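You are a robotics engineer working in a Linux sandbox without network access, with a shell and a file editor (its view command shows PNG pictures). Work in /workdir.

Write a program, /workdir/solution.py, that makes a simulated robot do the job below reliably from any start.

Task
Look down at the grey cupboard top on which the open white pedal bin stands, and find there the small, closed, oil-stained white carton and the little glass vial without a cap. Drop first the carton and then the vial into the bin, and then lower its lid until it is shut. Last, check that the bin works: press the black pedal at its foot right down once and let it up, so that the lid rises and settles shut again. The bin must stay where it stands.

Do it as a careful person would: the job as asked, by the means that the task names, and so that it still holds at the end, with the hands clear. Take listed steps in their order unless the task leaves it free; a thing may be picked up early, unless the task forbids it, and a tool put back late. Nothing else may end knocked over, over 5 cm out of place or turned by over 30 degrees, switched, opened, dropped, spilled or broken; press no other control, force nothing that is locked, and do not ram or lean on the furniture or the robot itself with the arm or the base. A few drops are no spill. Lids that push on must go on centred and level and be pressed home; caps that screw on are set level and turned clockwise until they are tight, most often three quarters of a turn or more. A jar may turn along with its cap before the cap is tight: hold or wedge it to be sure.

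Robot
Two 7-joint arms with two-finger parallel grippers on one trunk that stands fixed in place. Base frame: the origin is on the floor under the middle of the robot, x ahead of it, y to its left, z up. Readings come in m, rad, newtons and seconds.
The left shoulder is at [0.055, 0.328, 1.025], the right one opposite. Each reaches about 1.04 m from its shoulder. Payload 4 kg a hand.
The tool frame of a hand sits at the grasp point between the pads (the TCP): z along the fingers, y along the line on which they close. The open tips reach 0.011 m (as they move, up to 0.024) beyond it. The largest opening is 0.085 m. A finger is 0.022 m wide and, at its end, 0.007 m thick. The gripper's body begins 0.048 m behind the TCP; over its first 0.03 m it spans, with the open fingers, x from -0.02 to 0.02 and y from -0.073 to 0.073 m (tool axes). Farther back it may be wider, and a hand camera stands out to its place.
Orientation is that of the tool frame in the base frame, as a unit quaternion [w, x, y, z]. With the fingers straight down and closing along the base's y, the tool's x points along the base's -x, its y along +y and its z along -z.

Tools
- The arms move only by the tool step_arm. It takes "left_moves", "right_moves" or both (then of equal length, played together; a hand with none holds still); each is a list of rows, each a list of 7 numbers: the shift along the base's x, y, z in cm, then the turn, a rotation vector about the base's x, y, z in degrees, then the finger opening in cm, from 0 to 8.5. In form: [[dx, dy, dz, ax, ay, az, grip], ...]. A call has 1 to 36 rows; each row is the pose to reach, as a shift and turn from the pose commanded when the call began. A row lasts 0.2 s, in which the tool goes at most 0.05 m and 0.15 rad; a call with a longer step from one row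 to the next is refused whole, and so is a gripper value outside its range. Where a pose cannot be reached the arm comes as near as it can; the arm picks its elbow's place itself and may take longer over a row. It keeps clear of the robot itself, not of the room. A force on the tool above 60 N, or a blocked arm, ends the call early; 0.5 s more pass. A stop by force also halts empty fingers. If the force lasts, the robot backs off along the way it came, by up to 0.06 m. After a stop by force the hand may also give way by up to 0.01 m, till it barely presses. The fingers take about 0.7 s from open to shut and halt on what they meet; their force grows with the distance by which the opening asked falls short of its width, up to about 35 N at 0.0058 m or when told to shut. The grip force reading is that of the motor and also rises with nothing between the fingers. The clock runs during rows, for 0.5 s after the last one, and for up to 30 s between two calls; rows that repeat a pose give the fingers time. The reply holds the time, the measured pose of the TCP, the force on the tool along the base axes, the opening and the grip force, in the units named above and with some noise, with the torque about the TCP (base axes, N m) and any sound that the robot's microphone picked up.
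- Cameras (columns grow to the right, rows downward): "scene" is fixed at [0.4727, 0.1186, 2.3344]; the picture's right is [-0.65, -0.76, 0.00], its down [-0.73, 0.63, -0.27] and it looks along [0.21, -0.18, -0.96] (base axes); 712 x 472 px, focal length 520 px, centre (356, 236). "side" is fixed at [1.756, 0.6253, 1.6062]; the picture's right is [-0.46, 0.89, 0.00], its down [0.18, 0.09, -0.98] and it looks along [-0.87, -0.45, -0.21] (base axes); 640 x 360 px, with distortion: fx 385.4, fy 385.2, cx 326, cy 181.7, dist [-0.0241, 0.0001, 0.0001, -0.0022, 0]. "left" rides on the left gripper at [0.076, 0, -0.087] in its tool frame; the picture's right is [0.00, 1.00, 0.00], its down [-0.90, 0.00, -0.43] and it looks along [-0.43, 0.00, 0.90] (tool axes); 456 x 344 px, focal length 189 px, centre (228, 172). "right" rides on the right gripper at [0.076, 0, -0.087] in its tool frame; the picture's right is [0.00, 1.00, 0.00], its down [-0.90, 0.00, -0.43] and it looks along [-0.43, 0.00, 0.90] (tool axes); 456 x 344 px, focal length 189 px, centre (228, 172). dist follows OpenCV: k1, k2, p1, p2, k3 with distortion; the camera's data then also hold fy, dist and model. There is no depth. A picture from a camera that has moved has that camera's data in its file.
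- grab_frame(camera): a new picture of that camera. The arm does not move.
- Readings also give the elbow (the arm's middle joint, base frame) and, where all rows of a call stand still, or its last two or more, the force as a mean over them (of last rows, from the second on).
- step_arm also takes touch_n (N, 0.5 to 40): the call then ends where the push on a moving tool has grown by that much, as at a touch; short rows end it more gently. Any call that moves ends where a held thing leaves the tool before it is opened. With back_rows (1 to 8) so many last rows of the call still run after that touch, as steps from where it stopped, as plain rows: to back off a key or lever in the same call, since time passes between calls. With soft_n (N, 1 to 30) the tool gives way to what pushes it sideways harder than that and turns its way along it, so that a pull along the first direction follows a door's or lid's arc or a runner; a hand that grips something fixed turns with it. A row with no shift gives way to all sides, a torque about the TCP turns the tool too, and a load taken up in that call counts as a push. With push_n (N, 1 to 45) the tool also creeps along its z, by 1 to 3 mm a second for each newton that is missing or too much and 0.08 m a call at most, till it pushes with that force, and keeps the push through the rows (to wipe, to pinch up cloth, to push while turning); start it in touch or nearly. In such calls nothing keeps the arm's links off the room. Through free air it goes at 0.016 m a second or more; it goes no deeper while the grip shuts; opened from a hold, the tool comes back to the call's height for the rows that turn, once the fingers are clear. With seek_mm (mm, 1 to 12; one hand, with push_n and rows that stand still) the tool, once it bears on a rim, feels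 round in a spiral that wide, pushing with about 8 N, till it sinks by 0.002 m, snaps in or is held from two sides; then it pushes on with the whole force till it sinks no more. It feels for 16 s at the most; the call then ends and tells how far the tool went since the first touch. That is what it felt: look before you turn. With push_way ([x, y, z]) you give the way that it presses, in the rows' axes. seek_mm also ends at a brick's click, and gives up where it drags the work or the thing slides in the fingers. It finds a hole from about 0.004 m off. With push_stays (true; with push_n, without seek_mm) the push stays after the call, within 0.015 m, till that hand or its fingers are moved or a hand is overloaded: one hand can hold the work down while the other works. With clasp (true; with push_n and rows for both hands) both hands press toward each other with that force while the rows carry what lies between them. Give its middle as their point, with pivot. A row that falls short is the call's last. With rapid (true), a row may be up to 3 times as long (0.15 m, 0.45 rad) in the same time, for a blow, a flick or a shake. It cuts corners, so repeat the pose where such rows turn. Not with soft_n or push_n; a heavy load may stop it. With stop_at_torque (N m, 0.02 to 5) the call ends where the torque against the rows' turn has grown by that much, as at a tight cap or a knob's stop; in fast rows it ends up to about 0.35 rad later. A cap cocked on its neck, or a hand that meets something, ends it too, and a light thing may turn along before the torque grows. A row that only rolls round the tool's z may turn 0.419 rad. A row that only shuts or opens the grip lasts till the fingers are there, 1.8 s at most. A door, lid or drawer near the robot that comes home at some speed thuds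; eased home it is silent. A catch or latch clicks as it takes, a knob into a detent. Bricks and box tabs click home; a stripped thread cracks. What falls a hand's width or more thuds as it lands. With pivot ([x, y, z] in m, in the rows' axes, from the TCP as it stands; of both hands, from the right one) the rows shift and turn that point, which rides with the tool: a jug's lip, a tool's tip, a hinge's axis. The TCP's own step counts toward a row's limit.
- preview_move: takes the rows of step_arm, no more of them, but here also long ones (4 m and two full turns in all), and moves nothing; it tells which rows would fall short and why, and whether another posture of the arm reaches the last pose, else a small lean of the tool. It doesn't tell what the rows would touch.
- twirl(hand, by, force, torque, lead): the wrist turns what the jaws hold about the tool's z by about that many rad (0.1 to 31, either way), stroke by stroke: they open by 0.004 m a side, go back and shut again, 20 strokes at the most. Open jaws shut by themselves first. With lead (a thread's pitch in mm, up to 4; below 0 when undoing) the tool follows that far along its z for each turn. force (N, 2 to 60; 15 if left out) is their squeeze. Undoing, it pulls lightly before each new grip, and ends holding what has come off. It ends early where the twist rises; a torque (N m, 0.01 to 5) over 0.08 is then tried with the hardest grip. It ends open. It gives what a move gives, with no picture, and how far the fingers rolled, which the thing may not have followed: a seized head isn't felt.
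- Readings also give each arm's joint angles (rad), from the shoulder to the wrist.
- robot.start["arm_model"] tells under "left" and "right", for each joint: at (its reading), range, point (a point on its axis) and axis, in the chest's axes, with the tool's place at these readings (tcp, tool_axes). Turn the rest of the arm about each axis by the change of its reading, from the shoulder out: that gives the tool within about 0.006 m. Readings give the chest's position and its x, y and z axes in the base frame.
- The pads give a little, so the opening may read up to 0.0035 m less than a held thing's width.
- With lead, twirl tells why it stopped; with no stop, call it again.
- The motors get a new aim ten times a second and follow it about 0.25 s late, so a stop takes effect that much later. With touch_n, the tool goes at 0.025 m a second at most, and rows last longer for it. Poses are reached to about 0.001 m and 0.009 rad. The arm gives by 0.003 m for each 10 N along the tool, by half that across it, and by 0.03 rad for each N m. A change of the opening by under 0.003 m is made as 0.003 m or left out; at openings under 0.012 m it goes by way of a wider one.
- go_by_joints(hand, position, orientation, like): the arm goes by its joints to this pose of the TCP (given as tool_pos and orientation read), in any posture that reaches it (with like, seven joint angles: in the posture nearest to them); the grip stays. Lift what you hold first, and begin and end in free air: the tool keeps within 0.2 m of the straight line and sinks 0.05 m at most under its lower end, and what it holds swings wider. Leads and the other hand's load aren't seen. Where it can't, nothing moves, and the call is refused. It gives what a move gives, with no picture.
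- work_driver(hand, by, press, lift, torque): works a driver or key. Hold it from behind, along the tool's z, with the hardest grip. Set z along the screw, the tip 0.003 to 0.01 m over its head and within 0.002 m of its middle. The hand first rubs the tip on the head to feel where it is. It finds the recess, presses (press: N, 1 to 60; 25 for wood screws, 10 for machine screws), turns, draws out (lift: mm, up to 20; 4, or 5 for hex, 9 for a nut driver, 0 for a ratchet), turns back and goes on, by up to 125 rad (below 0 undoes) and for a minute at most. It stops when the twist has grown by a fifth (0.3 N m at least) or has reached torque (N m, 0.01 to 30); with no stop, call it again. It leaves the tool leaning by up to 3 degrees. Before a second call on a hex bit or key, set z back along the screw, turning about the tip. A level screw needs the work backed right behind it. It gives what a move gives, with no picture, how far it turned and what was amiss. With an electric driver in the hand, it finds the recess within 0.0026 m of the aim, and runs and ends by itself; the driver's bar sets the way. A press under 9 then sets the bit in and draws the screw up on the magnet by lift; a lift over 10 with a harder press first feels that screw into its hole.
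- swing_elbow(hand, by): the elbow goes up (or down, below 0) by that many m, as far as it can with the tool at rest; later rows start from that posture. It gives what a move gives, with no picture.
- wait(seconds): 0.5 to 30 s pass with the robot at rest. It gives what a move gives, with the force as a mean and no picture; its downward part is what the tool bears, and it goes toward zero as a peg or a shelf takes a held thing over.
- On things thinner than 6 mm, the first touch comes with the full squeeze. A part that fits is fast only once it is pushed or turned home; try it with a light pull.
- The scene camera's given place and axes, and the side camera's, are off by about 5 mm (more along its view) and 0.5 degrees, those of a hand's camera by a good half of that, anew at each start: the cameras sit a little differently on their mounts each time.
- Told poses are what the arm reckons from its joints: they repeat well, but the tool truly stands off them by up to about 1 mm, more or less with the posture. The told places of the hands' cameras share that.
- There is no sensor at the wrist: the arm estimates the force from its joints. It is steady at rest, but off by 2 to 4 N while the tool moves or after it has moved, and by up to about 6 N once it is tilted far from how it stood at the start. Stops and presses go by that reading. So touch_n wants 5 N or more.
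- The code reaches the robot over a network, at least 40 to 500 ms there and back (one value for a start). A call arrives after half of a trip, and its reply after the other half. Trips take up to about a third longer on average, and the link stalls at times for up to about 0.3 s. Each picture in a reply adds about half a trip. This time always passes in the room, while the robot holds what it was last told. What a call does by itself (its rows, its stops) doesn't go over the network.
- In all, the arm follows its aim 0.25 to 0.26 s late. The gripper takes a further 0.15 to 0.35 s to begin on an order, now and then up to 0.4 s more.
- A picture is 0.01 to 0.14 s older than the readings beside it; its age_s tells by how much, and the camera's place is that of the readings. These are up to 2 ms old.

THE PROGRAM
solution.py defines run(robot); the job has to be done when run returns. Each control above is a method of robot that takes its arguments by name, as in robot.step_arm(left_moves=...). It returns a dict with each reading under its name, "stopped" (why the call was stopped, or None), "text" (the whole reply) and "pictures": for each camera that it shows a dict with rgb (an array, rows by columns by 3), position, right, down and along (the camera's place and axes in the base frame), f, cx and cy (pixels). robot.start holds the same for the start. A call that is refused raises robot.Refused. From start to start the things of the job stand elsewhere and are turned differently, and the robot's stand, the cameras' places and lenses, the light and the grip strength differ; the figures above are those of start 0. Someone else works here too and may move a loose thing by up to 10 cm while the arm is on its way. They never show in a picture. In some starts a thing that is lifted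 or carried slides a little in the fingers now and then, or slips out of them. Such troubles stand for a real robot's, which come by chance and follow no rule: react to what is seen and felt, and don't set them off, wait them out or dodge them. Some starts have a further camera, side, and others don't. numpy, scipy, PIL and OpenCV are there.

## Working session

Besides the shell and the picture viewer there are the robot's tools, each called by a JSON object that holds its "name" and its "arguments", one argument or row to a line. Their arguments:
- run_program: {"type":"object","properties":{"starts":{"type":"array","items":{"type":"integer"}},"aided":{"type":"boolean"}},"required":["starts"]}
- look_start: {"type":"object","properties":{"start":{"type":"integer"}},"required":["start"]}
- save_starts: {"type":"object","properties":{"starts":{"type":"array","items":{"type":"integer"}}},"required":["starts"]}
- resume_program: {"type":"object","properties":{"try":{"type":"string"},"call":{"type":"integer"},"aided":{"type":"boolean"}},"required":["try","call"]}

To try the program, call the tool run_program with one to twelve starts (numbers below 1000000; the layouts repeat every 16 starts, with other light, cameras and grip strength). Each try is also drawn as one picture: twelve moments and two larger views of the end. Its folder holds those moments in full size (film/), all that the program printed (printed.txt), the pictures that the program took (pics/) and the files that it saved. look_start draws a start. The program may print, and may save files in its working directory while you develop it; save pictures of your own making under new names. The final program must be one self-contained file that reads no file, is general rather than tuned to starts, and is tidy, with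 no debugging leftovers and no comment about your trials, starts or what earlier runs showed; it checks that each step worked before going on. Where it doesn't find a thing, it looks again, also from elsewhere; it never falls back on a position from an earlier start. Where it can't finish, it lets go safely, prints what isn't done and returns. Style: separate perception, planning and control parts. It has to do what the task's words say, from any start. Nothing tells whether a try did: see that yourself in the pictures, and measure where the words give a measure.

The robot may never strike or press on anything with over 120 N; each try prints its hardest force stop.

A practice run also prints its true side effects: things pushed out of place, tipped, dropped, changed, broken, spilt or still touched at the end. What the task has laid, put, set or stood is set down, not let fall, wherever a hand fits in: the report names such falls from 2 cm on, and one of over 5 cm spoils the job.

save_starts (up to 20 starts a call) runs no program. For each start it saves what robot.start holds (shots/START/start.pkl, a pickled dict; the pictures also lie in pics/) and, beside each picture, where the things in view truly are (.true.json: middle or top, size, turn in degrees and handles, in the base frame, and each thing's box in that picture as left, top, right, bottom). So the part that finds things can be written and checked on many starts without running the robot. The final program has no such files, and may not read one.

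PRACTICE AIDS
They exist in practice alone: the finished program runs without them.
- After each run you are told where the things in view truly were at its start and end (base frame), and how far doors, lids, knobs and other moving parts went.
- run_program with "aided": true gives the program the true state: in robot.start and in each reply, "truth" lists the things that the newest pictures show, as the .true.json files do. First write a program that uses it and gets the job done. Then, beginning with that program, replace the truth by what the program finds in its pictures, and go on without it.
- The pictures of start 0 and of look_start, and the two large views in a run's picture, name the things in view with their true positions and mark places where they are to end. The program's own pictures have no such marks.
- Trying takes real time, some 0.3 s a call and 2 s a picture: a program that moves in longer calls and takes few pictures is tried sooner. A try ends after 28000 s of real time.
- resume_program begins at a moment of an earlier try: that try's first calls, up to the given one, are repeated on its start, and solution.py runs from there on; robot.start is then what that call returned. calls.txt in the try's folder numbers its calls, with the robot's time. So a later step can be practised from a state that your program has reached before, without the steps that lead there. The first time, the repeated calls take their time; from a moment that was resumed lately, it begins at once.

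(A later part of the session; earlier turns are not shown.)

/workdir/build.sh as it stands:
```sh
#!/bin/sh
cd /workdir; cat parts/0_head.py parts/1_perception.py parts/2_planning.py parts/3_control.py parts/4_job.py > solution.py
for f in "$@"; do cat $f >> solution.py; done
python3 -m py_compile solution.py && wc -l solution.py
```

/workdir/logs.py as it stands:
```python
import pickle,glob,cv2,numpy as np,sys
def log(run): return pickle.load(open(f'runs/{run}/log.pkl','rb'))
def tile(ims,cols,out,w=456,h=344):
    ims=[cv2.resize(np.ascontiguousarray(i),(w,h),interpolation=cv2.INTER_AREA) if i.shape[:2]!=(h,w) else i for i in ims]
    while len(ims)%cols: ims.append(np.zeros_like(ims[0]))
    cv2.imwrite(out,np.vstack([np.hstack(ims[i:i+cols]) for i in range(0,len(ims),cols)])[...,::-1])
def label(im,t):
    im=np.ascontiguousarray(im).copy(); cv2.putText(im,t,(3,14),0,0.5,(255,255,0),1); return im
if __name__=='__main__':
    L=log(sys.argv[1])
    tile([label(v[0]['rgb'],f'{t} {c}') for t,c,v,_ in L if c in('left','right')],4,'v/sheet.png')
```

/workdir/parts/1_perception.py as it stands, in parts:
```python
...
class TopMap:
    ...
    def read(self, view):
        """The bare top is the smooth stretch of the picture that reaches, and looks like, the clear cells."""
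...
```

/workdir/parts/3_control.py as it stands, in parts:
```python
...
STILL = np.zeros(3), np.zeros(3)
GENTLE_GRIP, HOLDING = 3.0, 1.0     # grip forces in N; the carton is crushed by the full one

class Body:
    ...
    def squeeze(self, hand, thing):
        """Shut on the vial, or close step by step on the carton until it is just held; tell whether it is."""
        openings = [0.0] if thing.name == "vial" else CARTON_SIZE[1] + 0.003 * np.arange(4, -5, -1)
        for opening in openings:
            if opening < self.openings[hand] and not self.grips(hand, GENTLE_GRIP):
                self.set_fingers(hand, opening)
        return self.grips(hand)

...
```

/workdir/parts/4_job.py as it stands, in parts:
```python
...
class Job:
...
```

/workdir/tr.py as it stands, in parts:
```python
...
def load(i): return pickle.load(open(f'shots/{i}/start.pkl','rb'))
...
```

View /workdir/runs/017_start71/film.png

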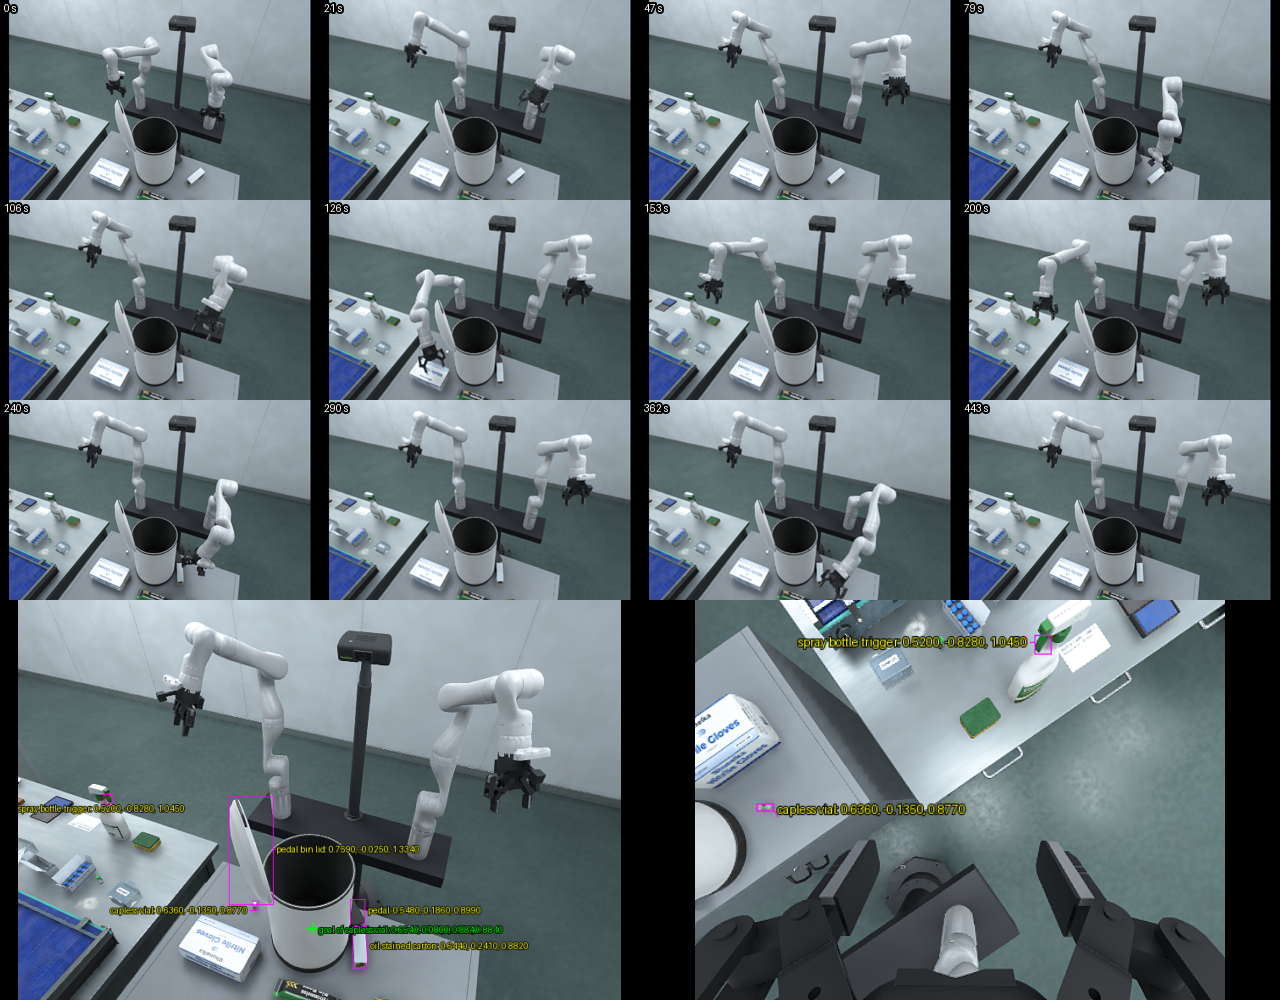

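```bash
cd /workdir && ls runs/017_start71 runs/017_start71/pics | head -150 | tr '\n' ' '; echo; cut -c1-150 runs/017_start71/calls.txt | sed -n 28,80p; cat replay.py
```

```text
runs/017_start71: calls.txt film film.png pics printed.txt solution.py  runs/017_start71/pics: 000_left.json 000_left.png 000_right.json 000_right.png 000_scene.json 000_scene.png 000_side.json 000_side.png 001_left.json 001_left.png 002_right.json 002_right.png 003_scene.json 003_scene.png 004_side.json 004_side.png 011_left.json 011_left.png 014_left.json 014_left.png 018_left.json 018_left.png 019_right.json 019_right.png 026_right.json 026_right.png 029_right.json 029_right.png 031_scene.json 031_scene.png 032_side.json 032_side.png 033_scene.json 033_scene.png 037_left.json 037_left.png 040_scene.json 040_scene.png 041_side.json 041_side.png 042_left.json 042_left.png 044_left.json 044_left.png 062_scene.json 062_scene.png 066_left.json 066_left.png 073_right.json 073_right.png 079_left.json 079_left.png 083_left.json 083_left.png 089_right.json 089_right.png 092_right.json 092_right.png 098_left.json 098_left.png 100_left.json 100_left.png 103_left.json 103_left.png 109_right.json 109_right.png 115_left.json 115_left.png 120_left.json 120_left.png 124_scene.json 124_scene.png 125_side.json 125_side.png 126_left.json 126_left.png 128_left.json 128_left.png 139_scene.json 139_scene.png 143_left.json 143_left.png 149_right.json 149_right.png 155_left.json 155_left.png 161_right.json 161_right.png 163_right.json 163_right.png 169_left.json 169_left.png 171_left.json 171_left.png 173_left.json 173_left.png 180_right.json 180_right.png 186_left.json 186_left.png 191_right.json 191_right.png 195_right.json 195_right.png 201_left.json 201_left.png 210_right.json 210_right.png 219_left.json 219_left.png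 
28 58.1 s go_by_joints
29 61.1 s go_by_joints
30 61.2 s grab_frame
31 78.9 s go_by_joints
32 79.0 s grab_frame
33 79.1 s grab_frame
34 79.5 s grab_frame
35 81.1 s step_arm
36 81.2 s grab_frame
37 83.0 s step_arm
38 86.2 s step_arm
39 88.0 s step_arm
40 89.2 s step_arm
41 90.4 s step_arm
42 91.6 s step_arm
43 92.8 s step_arm
44 94.0 s step_arm
45 95.5 s step_arm
46 98.4 s step_arm
47 100.0 s step_arm
48 101.0 s step_arm
49 105.5 s wait
50 105.6 s grab_frame
51 111.0 s go_by_joints
52 112.4 s step_arm
53 112.4 s grab_frame
54 116.3 s go_by_joints
55 118.5 s go_by_joints
56 122.6 s go_by_joints
57 125.6 s go_by_joints
58 125.7 s grab_frame
59 129.2 s go_by_joints
60 131.4 s go_by_joints
61 134.3 s go_by_joints
62 136.5 s go_by_joints
63 136.6 s grab_frame
64 140.2 s go_by_joints
65 143.6 s go_by_joints
66 143.7 s grab_frame
67 147.6 s go_by_joints
68 149.8 s go_by_joints
69 153.4 s go_by_joints
70 156.1 s go_by_joints
71 156.2 s grab_frame
72 161.9 s go_by_joints
73 162.0 s grab_frame
74 166.0 s go_by_joints
75 168.4 s go_by_joints
76 172.1 s go_by_joints
77 174.2 s go_by_joints
78 174.3 s grab_frame
79 179.6 s go_by_joints
80 179.7 s grab_frame
import pickle,glob,cv2,os,numpy as np
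class End(Exception): pass
def load_log(run):
    start,log=pickle.load(open(f'/workdir/runs/{run}/log.pkl','rb'))
    pics=[p for p in sorted(glob.glob(f'/workdir/runs/{run}/pics/*.png')) if not os.path.basename(p).startswith('000')]
    i=0
    for n,k,x in log:
        if n=='grab_frame':
            assert pics[i].endswith(k['camera']+'.png'),(pics[i],k)
            x['pictures'][k['camera']]['rgb']=cv2.imread(pics[i])[...,::-1].copy(); i+=1
    return start,log
class Replay:
    offline=1
    class Refused(Exception): pass
    def __init__(s,run,until=10**6): s.start,s.calls=load_log(run); s.i=0; s.until=until
    def __getattr__(s,n):
        def f(**k):
            if s.i>=min(len(s.calls),s.until): raise End('end')
            m,kk,x=s.calls[s.i]; s.i+=1
            if m!=n: raise End(f'diverged at {s.i}: {n} for {m}')
            if x is None: raise s.Refused()
            return x
        return f
```

```bash
cd /workdir && python3 -c "
import cv2,numpy as np
from logs import tile,label
r='runs/017_start71/pics/'
ims=[label(cv2.imread(r+n+'.png')[...,::-1].copy(),n) for n in ['044_left','066_left','079_left','083_left','098_left','100_left','115_left','120_left','126_left','128_left','143_left','155_left']]
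tile(ims,4,'v/a.png',456,344)
"; cut -c1-150 runs/017_start71/calls.txt | sed -n 92,125p | tr '\n' ';'
```

```text
92 216.4 s grab_frame;93 220.8 s go_by_joints;94 223.3 s go_by_joints;95 227.7 s go_by_joints;96 227.7 s grab_frame;97 237.1 s go_by_joints;98 239.8 s go_by_joints;99 239.9 s grab_frame;100 240.0 s grab_frame;101 240.4 s grab_frame;102 242.1 s step_arm;103 242.1 s grab_frame;104 244.0 s step_arm;105 247.2 s step_arm;106 248.9 s step_arm;107 250.1 s step_arm;108 251.3 s step_arm;109 252.2 s step_arm;110 253.9 s step_arm;111 255.3 s step_arm;112 259.9 s wait;113 260.0 s grab_frame;114 265.4 s go_by_joints;115 267.5 s go_by_joints;116 269.1 s step_arm;117 269.1 s grab_frame;118 273.3 s go_by_joints;119 275.5 s go_by_joints;120 280.2 s go_by_joints;121 283.1 s go_by_joints;122 283.1 s grab_frame;123 287.9 s go_by_joints;124 290.1 s go_by_joints;125 293.1 s go_by_joints;
```

View /workdir/v/a.png

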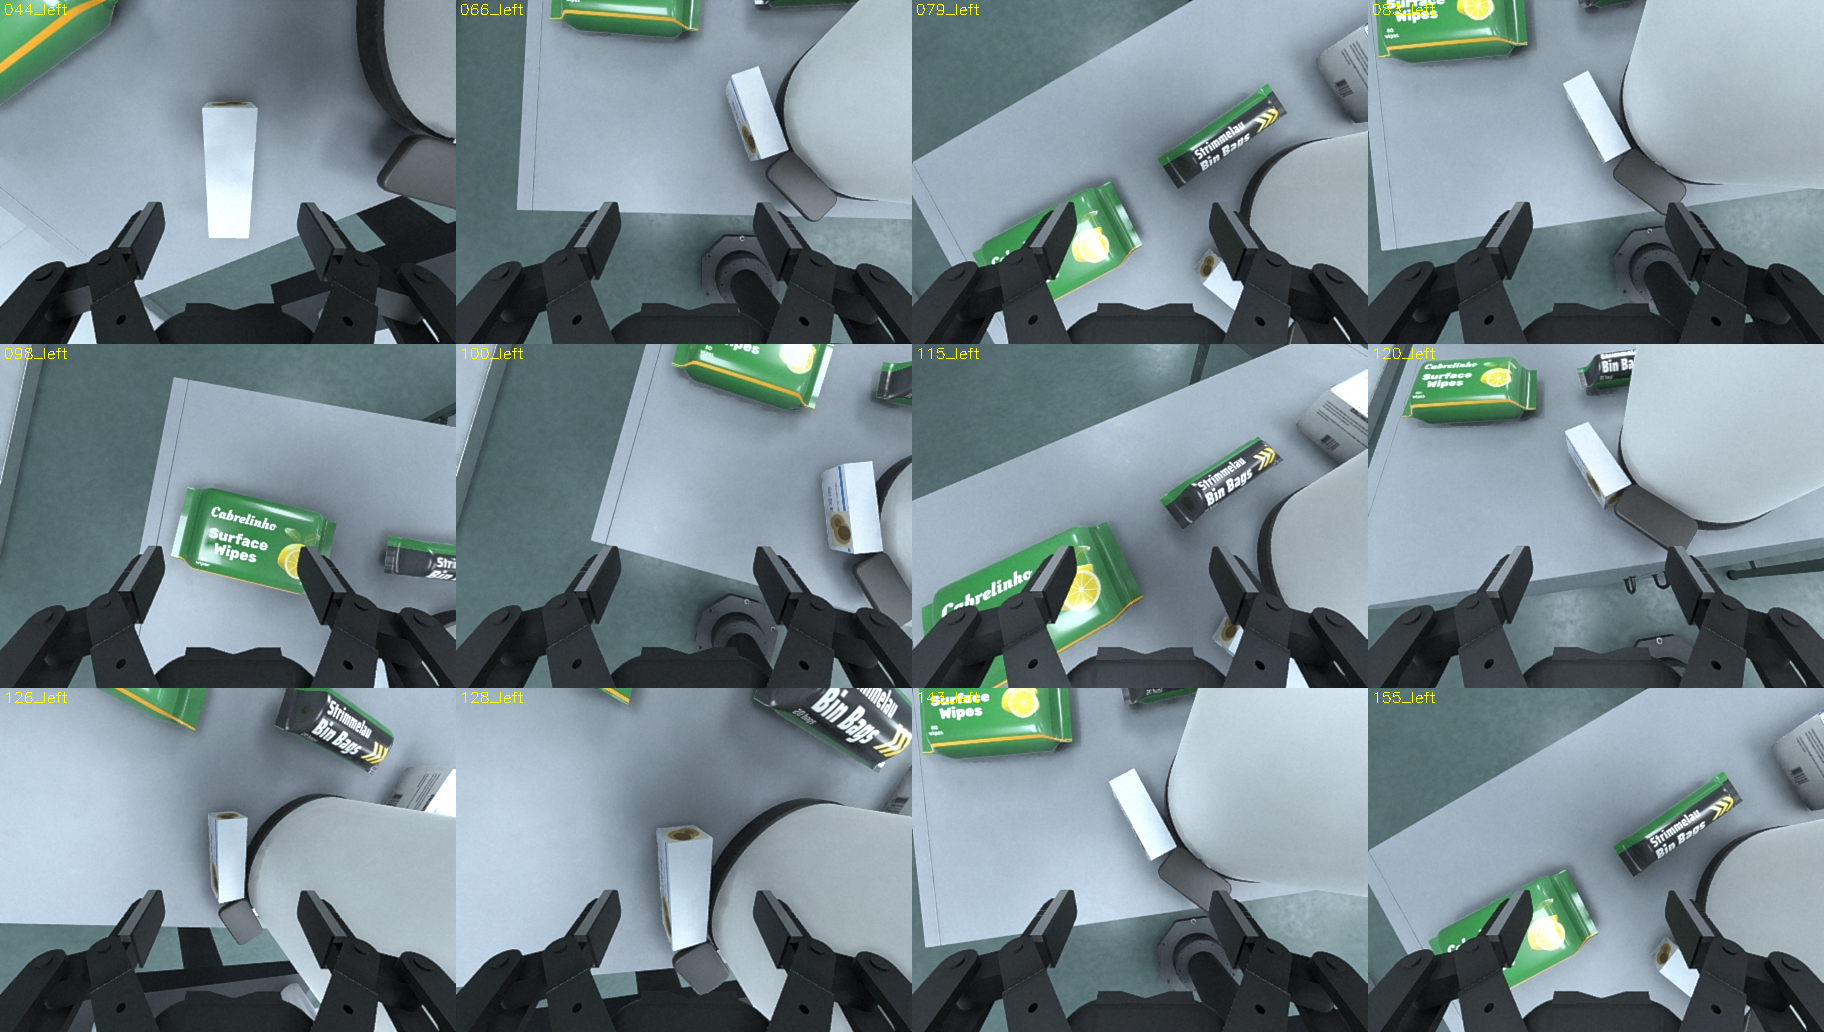

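```bash
cd /workdir && for r in runs/017_start*; do python3 - $r <<'E'
import sys
r=sys.argv[1]; L=[l.split() for l in open(r+'/calls.txt') if l[0].isdigit()]
out=[]
for a,b in zip(L,L[1:]):
    if b[3]=='wait': out.append('%s:%.1f'%(b[0],float(b[1])-float(a[1])))
print(r,len(L),out)
E
done; cut -c1-150 runs/017_start70/calls.txt | sed -n 34,150p | awk '{printf "%s:%s:%s ",$1,$2,substr($4,1,2)}'; ls runs/017_start70/pics/*.png | xargs -n1 basename | tr '\n' ' '
```

```text
runs/017_start64 117 ['49:1.8', '74:1.8']
runs/017_start65 123 ['57:1.6', '80:1.7']
runs/017_start66 120 ['51:1.7', '74:1.8']
runs/017_start67 121 ['50:1.7', '75:1.8']
runs/017_start68 122 ['49:1.6', '74:1.5']
runs/017_start69 132 ['57:1.6', '81:1.5']
runs/017_start70 188 ['48:4.6', '115:1.7', '142:1.7']
runs/017_start71 186 ['49:4.5', '112:4.6']
runs/017_start72 132 ['57:1.6', '86:1.6']
runs/017_start73 115 ['47:1.7', '72:1.6']
runs/017_start74 119 ['49:1.9', '76:1.9']
runs/017_start75 137 ['45:4.5', '68:1.6', '92:1.6']
34:97.2:st 35:97.4:gr 36:99.4:st 37:102.7:st 38:104.3:st 39:105.6:st 40:106.9:st 41:108.2:st 42:109.5:st 43:110.8:st 44:113.2:st 45:116.0:st 46:117.9:st 47:119.0:st 48:123.6:wa 49:123.8:gr 50:128.3:go 51:129.8:st 52:130.0:gr 53:134.7:go 54:134.9:gr 55:139.4:go 56:139.6:gr 57:144.0:go 58:144.2:gr 59:147.6:go 60:147.8:gr 61:151.7:go 62:154.7:go 63:157.5:go 64:159.4:go 65:159.6:gr 66:165.0:go 67:165.2:gr 68:169.2:go 69:171.6:go 70:175.2:go 71:177.2:go 72:177.4:gr 73:182.2:go 74:182.4:gr 75:188.7:go 76:188.8:gr 77:193.9:go 78:196.9:go 79:197.1:gr 80:203.5:go 81:206.8:go 82:207.0:gr 83:212.3:go 84:215.6:go 85:221.9:go 86:224.4:go 87:228.0:go 88:228.1:gr 89:231.3:go 90:231.5:gr 91:251.2:go 92:253.6:go 93:256.3:go 94:258.1:go 95:260.9:go 96:263.4:go 97:263.5:gr 98:263.8:gr 99:264.2:gr 100:266.1:st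 101:266.3:gr 102:268.2:st 103:271.7:st 104:273.6:st 105:274.9:st 106:276.2:st 107:277.5:st 108:280.2:st 109:283.1:st 110:285.7:st 111:287.3:st 112:288.8:st 113:290.4:st 114:291.7:st 115:293.4:wa 116:297.4:go 117:299.1:st 118:299.2:gr 119:299.5:gr 120:306.5:go 121:309.0:go 122:309.1:gr 123:325.2:go 124:327.3:go 125:329.7:go 126:332.9:go 127:334.8:go 128:335.0:gr 129:335.2:gr 130:335.7:gr 131:337.9:st 132:338.1:gr 133:340.4:st 134:344.4:st 135:346.5:st 136:348.4:st 137:351.4:st 138:353.9:st 139:355.4:st 140:357.3:st 141:358.9:st 142:360.6:wa 143:364.6:go 144:366.5:st 145:366.7:gr 146:375.9:go 147:378.4:go 148:378.6:gr 149:378.8:gr 150:380.8:st 000_left.png 000_right.png 000_scene.png 000_side.png 001_left.png 002_right.png 003_scene.png 004_side.png 011_left.png 015_left.png 018_left.png 019_right.png 026_right.png 029_right.png 031_scene.png 032_side.png 033_scene.png 037_left.png 040_scene.png 041_side.png 042_left.png 044_left.png 062_scene.png 065_left.png 068_left.png 070_left.png 073_left.png 075_left.png 081_right.png 084_right.png 090_left.png 092_left.png 095_left.png 098_left.png 102_left.png 110_right.png 112_right.png 120_scene.png 121_side.png 122_left.png 124_left.png 143_left.png 144_scene.png 147_left.png 154_scene.png 155_side.png 156_right.png 158_right.png 172_right.png 176_scene.png 177_side.png 185_scene.png 186_side.png 191_scene.png 192_side.png 196_scene.png 197_side.png 205_scene.png 206_side.png 217_scene.png 218_side.png 
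```

View /workdir/runs/017_start70/film.png

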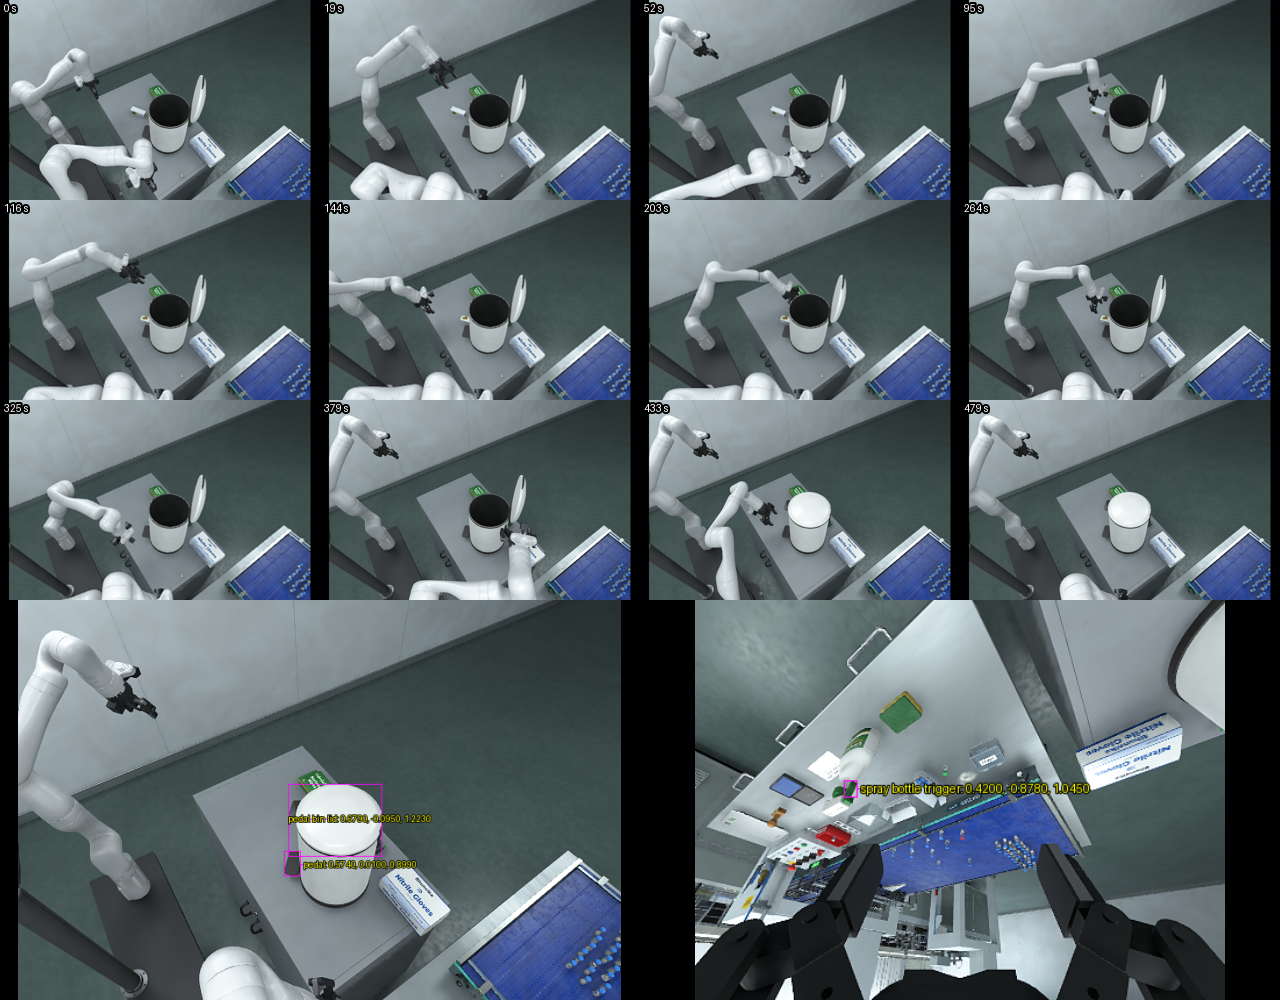

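```bash
cd /workdir && ls runs | tr '\n' ' '; cat > g2.py <<'E'
import pickle,glob,sys,numpy as np
for r in sorted(sum([glob.glob('runs/'+a) for a in sys.argv[1:]],[])):
    try: start,log=pickle.load(open(r+'/log.pkl','rb'))
    except Exception as e: continue
    out=[]
    for i,(n,k,x) in enumerate(log):
        if n=='step_arm' and x:
            h='left' if 'left_moves' in k else 'right'; g=k[h+'_moves'][-1][6]
            if 2<g<4.2: out.append('%.0f>%.1f/%.1fN%s%s'%(g*10,x[h+'_width']*1000,x[h+'_grasp_force'],'m' if len(k[h+'_moves'])>3 else '','!' if x['stopped'] else ''))
    print(r[5:],' '.join(out))
E
python3 g2.py '01[0-4]*' '016_start55'
```

```text
002_start0 003_start0 004_start0 005_start0 005_start11 006_start1 006_start2 006_start3 006_start4 006_start5 006_start6 007_start4 008_start4 009_start4 010_start4 011_start4 012_start7 013_start24 013_start25 013_start26 013_start28 013_start29 013_start30 013_start31 013_start32 013_start33 013_start34 013_start35 013_start36 014_start25 014_start33 014_start35 015_start40 015_start41 015_start42 015_start43 015_start44 015_start45 016_start48 016_start49 016_start50 016_start51 016_start52 016_start53 016_start54 016_start55 017_start64 017_start65 017_start66 017_start67 017_start68 017_start69 017_start70 017_start71 017_start72 017_start73 017_start74 017_start75 014_start25 41>41.3/0.2N 38>38.5/0.1N 35>37.2/8.5N 35>37.2/9.1Nm 35>37.2/8.8Nm 35>37.2/9.4Nm 35>37.2/7.5N
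014_start33 41>41.1/0.0N 38>38.5/0.1N 35>37.2/5.1N 35>37.2/4.5Nm 35>37.2/5.0Nm 35>37.2/4.9Nm 35>37.2/4.7Nm
014_start35 41>41.1/0.1N 38>38.4/0.1N 35>37.2/4.1N 35>37.2/4.3Nm 35>37.2/4.0Nm 32>37.2/12.3N 32>37.2/12.2Nm 32>36.7/12.6N
016_start55 41>41.2/0.1N 38>38.4/0.0N 35>37.2/4.7N 35>35.3/0.0Nm! 41>41.2/0.0N 38>38.4/0.1N 35>37.5/5.0N 35>37.5/4.9Nm 35>37.5/4.7Nm 35>37.2/4.3Nm 35>37.2/4.6Nm
```

```bash
cd /workdir && grep -h "GENTLE_GRIP.*=" runs/01[2-4]_start{7,25}/solution.py 2>/dev/null; for r in 005_start0 006_start4 007_start4 008_start4 009_start4 010_start4 011_start4; do echo == $r; ls runs/$r | tr '\n' ' '; grep -i -E "grasp|grip|force|crush" runs/$r/printed.txt | cut -c1-220 | head -12; done
```

```text
GENTLE_GRIP, HOLDING = 4.0, 2.0     # grip forces in N; the carton is crushed by the full one
GENTLE_GRIP, HOLDING = 4.0, 2.0     # grip forces in N; the carton is crushed by the full one
GENTLE_GRIP, HOLDING = 4.0, 2.0     # grip forces in N; the carton is crushed by the full one
== 005_start0
calls.txt film film.png log.pkl pics printed.txt solution.py == 006_start4
calls.txt film film.png log.pkl pics printed.txt solution.py == 007_start4
calls.txt film film.png printed.txt solution.py == 008_start4
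calls.txt film film.png printed.txt solution.py == 009_start4
calls.txt film film.png printed.txt solution.py == 010_start4
calls.txt film film.png printed.txt solution.py == 011_start4
calls.txt film film.png pics printed.txt solution.py 
```

```bash
cd /workdir && for r in 007_start4 008_start4 009_start4 010_start4 011_start4; do echo == $r; head -c 900 runs/$r/printed.txt; done; python3 g2.py '00[56]*'
```

```text
== 007_start4
None 0.0848
== 008_start4
crack 0.0304
== 009_start4
[0.5386, 0.3401, 0.8927] [-0.088, 0.5, 0.86, 0.053]
4.0 0.04 0.1 None [-1.7, -0.2, 1.3]
3.8 0.0381 0.1 None [-1.5, -0.1, 1.3]
3.7 0.0371 0.5 None [-1.7, 0.1, 1.2]
3.6 0.0451 0.0 None [-1.8, -0.1, 1.4]
3.5 0.0352 0.7 None [-1.8, -0.1, 1.2]
3.4 0.0432 0.1 crack [-1.7, -0.1, 1.4]
== 010_start4
[0.6259, 0.4429, 0.8911] [0.002, 0.051, 0.999, 0.001]
4.0 0.0403 0.1 None [-0.7, -0.3, 0.1]
3.8 0.0384 0.1 None [-0.4, -0.2, 0.1]
3.7 0.0376 0.2 None [-0.6, -0.2, -0.1]
3.6 0.0376 1.2 None [-0.6, 0.0, -0.2]
3.5 0.0371 6.7 None [-0.7, -0.1, 0.2]
3.4 0.0371 10.7 None [-0.6, -0.2, 0.0]
3.3 0.0368 15.3 None [-0.7, -0.2, 0.0]
3.2 0.0368 16.1 None [-0.3, -0.1, -0.2]
3.0 0.0368 25.7 None [-0.6, -0.1, 0.1]
2.0 0.0371 26.8 None [-0.5, -0.3, 0.1]
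0 0.0371 26.2 None [-0.6, -0.3, -0.1]
== 011_start4
4.2 0.0419 0.0 None [-1.6, -0.2, 1.3] [0.538, 0.342, 0.882] 30.0 180 [0.038, 0.118, 0.041]
    0.0419 0.1 None
3.9 0.0387 0.0 None [-1.9, -0.3, 1.2] [0.538, 0.342, 0.882] 30.0 180 [0.038, 0.118, 0.041]
    0.0387 0.0 None
3.6 0.0371 2.2 None [-1.7, 0.0, 1.2] [0.538, 0.342, 0.882] 30.0 180 [0.038, 0.118, 0.041]
    0.0371 2.9 None
3.3 0.0368 13.2 None [-1.6, 0.1, 1.5] [0.538, 0.342, 0.882] 30.0 180 [0.038, 0.118, 0.041]
    0.0368 13.4 None
3.0 0.0339 13.7 None [-1.5, -0.2, 1.2] [0.538, 0.342, 0.882] 30.0 180 [0.038, 0.118, 0.041]
    0.0339 13.2 None
0 0.0323 22.0 crack [-1.8, -0.1, 1.8] [0.538, 0.342, 0.882] 30.0 180 [0.038, 0.118, 0.041]
    0.0323 22.3 None
```

```bash
cd /workdir && cat > firm.py <<'E'
GENTLE_GRIP=9.0
_disp=Job.dispose
def _d(s,name):
    _disp(s,name); raise SystemError
Job.dispose=_d
_r2=run
def run(robot):
    try: _r2(robot)
    except SystemError: pass
E
./build.sh tail.py firm.py
```

```text
1529 solution.py
```

{"name": "run_program", "arguments": {
  "starts": [70,71,75],
  "aided": true
}}

```text
start 70: the program ran to its end; ended at 143 s after 54 calls; force stops 0; side effects: none; picture: runs/018_start70/film.png
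truly, at the start (base frame, m): oil-stained carton middle [0.615, 0.203, 0.88], turned -148.0 degrees; capless vial middle [0.595, -0.368, 0.877], turned 170.0 degrees; pedal bin lid middle [0.785, -0.201, 1.334], turned to 94.0 degrees (shut 0.0, open 94.0); pedal middle [0.574, 0.01, 0.899], turned to -0.0 degrees (shut 0.0, open 6.0); carton lid middle [0.615, 0.203, 0.902], turned to -0.0 degrees (shut 0.0, open 165.0); pedal bin middle [0.68, -0.096, 1.032], turned -135.0 degrees
truly, at the end (base frame, m): oil-stained carton middle [0.717, -0.122, 0.904], turned -125.0 degrees; bin top [0.68, -0.096, 0.884], turned -135.0 degrees; capless vial middle [0.595, -0.368, 0.877], turned 170.0 degrees; pedal bin lid middle [0.785, -0.201, 1.334], turned to 94.0 degrees (shut 0.0, open 94.0); pedal middle [0.574, 0.01, 0.899], turned to -0.0 degrees (shut 0.0, open 6.0); pedal bin middle [0.68, -0.096, 1.032], turned -135.0 degrees; carton lid middle [0.717, -0.122, 0.926], turned to -0.0 degrees (shut 0.0, open 165.0); spray bottle trigger middle [0.42, -0.878, 1.045], turned to -0.0 degrees (shut 0.0, open 20.0)
truly, parts that move: pedal bin lid turns from 0 (shut) to 94 (open) degrees: 94 at the start, 94 to 94 on the way, 94 at the end; pedal turns from 0 (shut) to 6 (open) degrees: -0 at the start, -0 to -0 on the way, -0 at the end; carton lid turns from 0 (shut) to 165 (open) degrees: -0 at the start, -0 to 1.2 on the way, -0 at the end; spray bottle trigger turns from 0 (shut) to 20 (open) degrees: -0 at the start, -0 to -0 on the way, -0 at the end; rear dust flap turns from 0 (shut) to 150 (open) degrees: -0 at the start, -0 to -0 on the way, -0 at the end
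bin 0.680 -0.095 0.860 135.1; #29 carton 0.617 0.205 122 0.73(6); #32 c l 1.4; grip 0.79 0.81  11.2N; [49 thud]

start 71: the program ran to its end; ended at 126 s after 55 calls; force stops 0; side effects: none; picture: runs/018_start71/film.png
truly, at the start (base frame, m): oil-stained carton middle [0.628, 0.34, 0.88], turned -120.0 degrees; bin top [0.654, 0.08, 0.884], turned -135.0 degrees; capless vial middle [0.636, -0.135, 0.877], turned 71.0 degrees; pedal bin lid middle [0.759, -0.025, 1.334], turned to 94.0 degrees (shut 0.0, open 94.0); pedal middle [0.548, 0.186, 0.899], turned to -0.0 degrees (shut 0.0, open 6.0); carton lid middle [0.628, 0.34, 0.902], turned to -0.0 degrees (shut 0.0, open 165.0); pedal bin middle [0.654, 0.08, 1.032], turned -135.0 degrees
truly, at the end (base frame, m): oil-stained carton middle [0.694, 0.059, 0.904], turned -119.0 degrees; bin top [0.654, 0.08, 0.884], turned -135.0 degrees; capless vial middle [0.636, -0.135, 0.877], turned 71.0 degrees; pedal bin lid middle [0.759, -0.025, 1.334], turned to 94.0 degrees (shut 0.0, open 94.0); pedal middle [0.548, 0.186, 0.899], turned to -0.0 degrees (shut 0.0, open 6.0); pedal bin middle [0.654, 0.08, 1.032], turned -135.0 degrees; carton lid middle [0.694, 0.059, 0.926], turned to -0.0 degrees (shut 0.0, open 165.0); spray bottle trigger middle [0.52, -0.828, 1.045], turned to -0.0 degrees (shut 0.0, open 20.0)
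truly, parts that move: pedal bin lid turns from 0 (shut) to 94 (open) degrees: 94 at the start, 94 to 94 on the way, 94 at the end; pedal turns from 0 (shut) to 6 (open) degrees: -0 at the start, -0 to -0 on the way, -0 at the end; carton lid turns from 0 (shut) to 165 (open) degrees: -0 at the start, -0 to 3.7 on the way, -0 at the end; spray bottle trigger turns from 0 (shut) to 20 (open) degrees: -0 at the start, -0 to -0 on the way, -0 at the end
bin 0.655 0.081 0.860 135.2; #30 carton 0.628 0.341 149 0.83(6); #33 c l 1.0; grip 0.72 0.79  17.3N; [50 thud, thud]

start 75: the program ran to its end; ended at 127 s after 54 calls; force stops 0; side effects: none; picture: runs/018_start75/film.png
truly, at the start (base frame, m): oil-stained carton middle [0.877, -0.13, 0.88], turned 27.0 degrees; capless vial middle [0.506, -0.472, 0.877], turned 175.0 degrees; pedal bin lid middle [0.703, -0.526, 1.334], turned to 94.0 degrees (shut 0.0, open 94.0); pedal middle [0.703, -0.228, 0.899], turned to -0.0 degrees (shut 0.0, open 6.0); pedal bin middle [0.703, -0.378, 1.032], turned 180.0 degrees
truly, at the end (base frame, m): oil-stained carton middle [0.725, -0.422, 0.903], turned 93.0 degrees; bin top [0.703, -0.378, 0.884], turned 180.0 degrees; capless vial middle [0.506, -0.472, 0.877], turned 175.0 degrees; pedal bin lid middle [0.703, -0.526, 1.334], turned to 94.0 degrees (shut 0.0, open 94.0); pedal middle [0.703, -0.228, 0.899], turned to -0.0 degrees (shut 0.0, open 6.0); pedal bin middle [0.703, -0.378, 1.032], turned 180.0 degrees; carton lid middle [0.708, -0.435, 0.903], turned to 0.1 degrees (shut 0.0, open 165.0)
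truly, parts that move: pedal bin lid turns from 0 (shut) to 94 (open) degrees: 94 at the start, 94 to 94 on the way, 94 at the end; pedal turns from 0 (shut) to 6 (open) degrees: -0 at the start, -0 to -0 on the way, -0 at the end; carton lid turns from 0 (shut) to 165 (open) degrees: -0 at the start, -0 to 0.1 on the way, 0.1 at the end; rear dust flap turns from 0 (shut) to 150 (open) degrees: -0 at the start, -0 to -0 on the way, 0 at the end
bin 0.706 -0.379 0.859 90.1; #30 carton 0.878 -0.129 117 0.64(6); #33 c r 5.9; [41 row 3 (right hand): the held thing left the tool; ] grip 0.69 0.62  18.4N; [48 thud]
```

```bash
cd /workdir && python3 g2.py '018*'; python3 - <<'E'
import pickle
s,log=pickle.load(open('/workdir/runs/018_start75/log.pkl','rb'))
for i,(n,k,x) in list(enumerate(log,1))[37:50]:
    print(i,n,len(k.get('right_moves',[])),k.get('right_moves',[[0]*7])[-1][6],x.get('right_width'),x.get('right_grasp_force'),x.get('stopped'))
E
```

```text
018_start70 41>41.2/0.1N 38>38.4/0.0N 35>37.2/3.9N 32>36.8/11.2N 32>36.8/11.2Nm 32>36.8/11.1Nm 32>36.8/11.5Nm 32>36.8/11.7N
018_start71 41>41.2/0.0N 38>38.4/0.1N 35>37.3/4.7N 32>37.3/17.3N 32>37.3/17.3Nm 32>37.3/17.5Nm 32>36.8/17.2Nm 32>36.8/17.4Nm
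018_start75 41>45.5/18.4N 41>42.5/4.3Nm 38>42.5/20.2N 38>42.5/19.6Nm 38>42.5/19.0Nm 38>42.5/19.5N
38 step_arm 4 7.3999999999999995 0.0745 0.1 None
39 step_arm 3 5.0 0.0505 0.2 None
40 step_arm 3 4.7 0.048 1.5 None
41 step_arm 3 4.3999999999999995 0.046 5.7 stopped in row 3 (right hand): the held thing left the tool; the commanded pose is now the measured one
42 step_arm 3 4.1000000000000005 0.0455 18.4 None
43 step_arm 5 4.1000000000000005 0.0425 4.3 None
44 step_arm 3 3.8 0.0425 20.2 None
45 step_arm 21 3.8 0.0425 19.6 None
46 step_arm 9 3.8 0.0425 19.0 None
47 step_arm 3 3.8 0.0425 19.5 None
48 step_arm 3 7.3999999999999995 0.074 0.0 None
49 step_arm 3 7.3999999999999995 0.074 0.0 None
50 wait 0 0 0.074 0.0 None
```

```bash
cd /workdir && python3 - <<'E'
p='parts/3_control.py'; s=open(p).read()
s=s.replace("GENTLE_GRIP, HOLDING = 3.0, 1.0","GENTLE_GRIP, HOLDING = 6.0, 1.0")
s=s.replace("CARTON_SIZE[1] + 0.003 * np.arange(4, -5, -1)","CARTON_SIZE[1] + 0.003 * np.arange(3.5, -4, -1)")
open(p,'w').write(s)
E
sed -i '1d' firm.py; ./build.sh tail.py firm.py
```

```text
1528 solution.py
```

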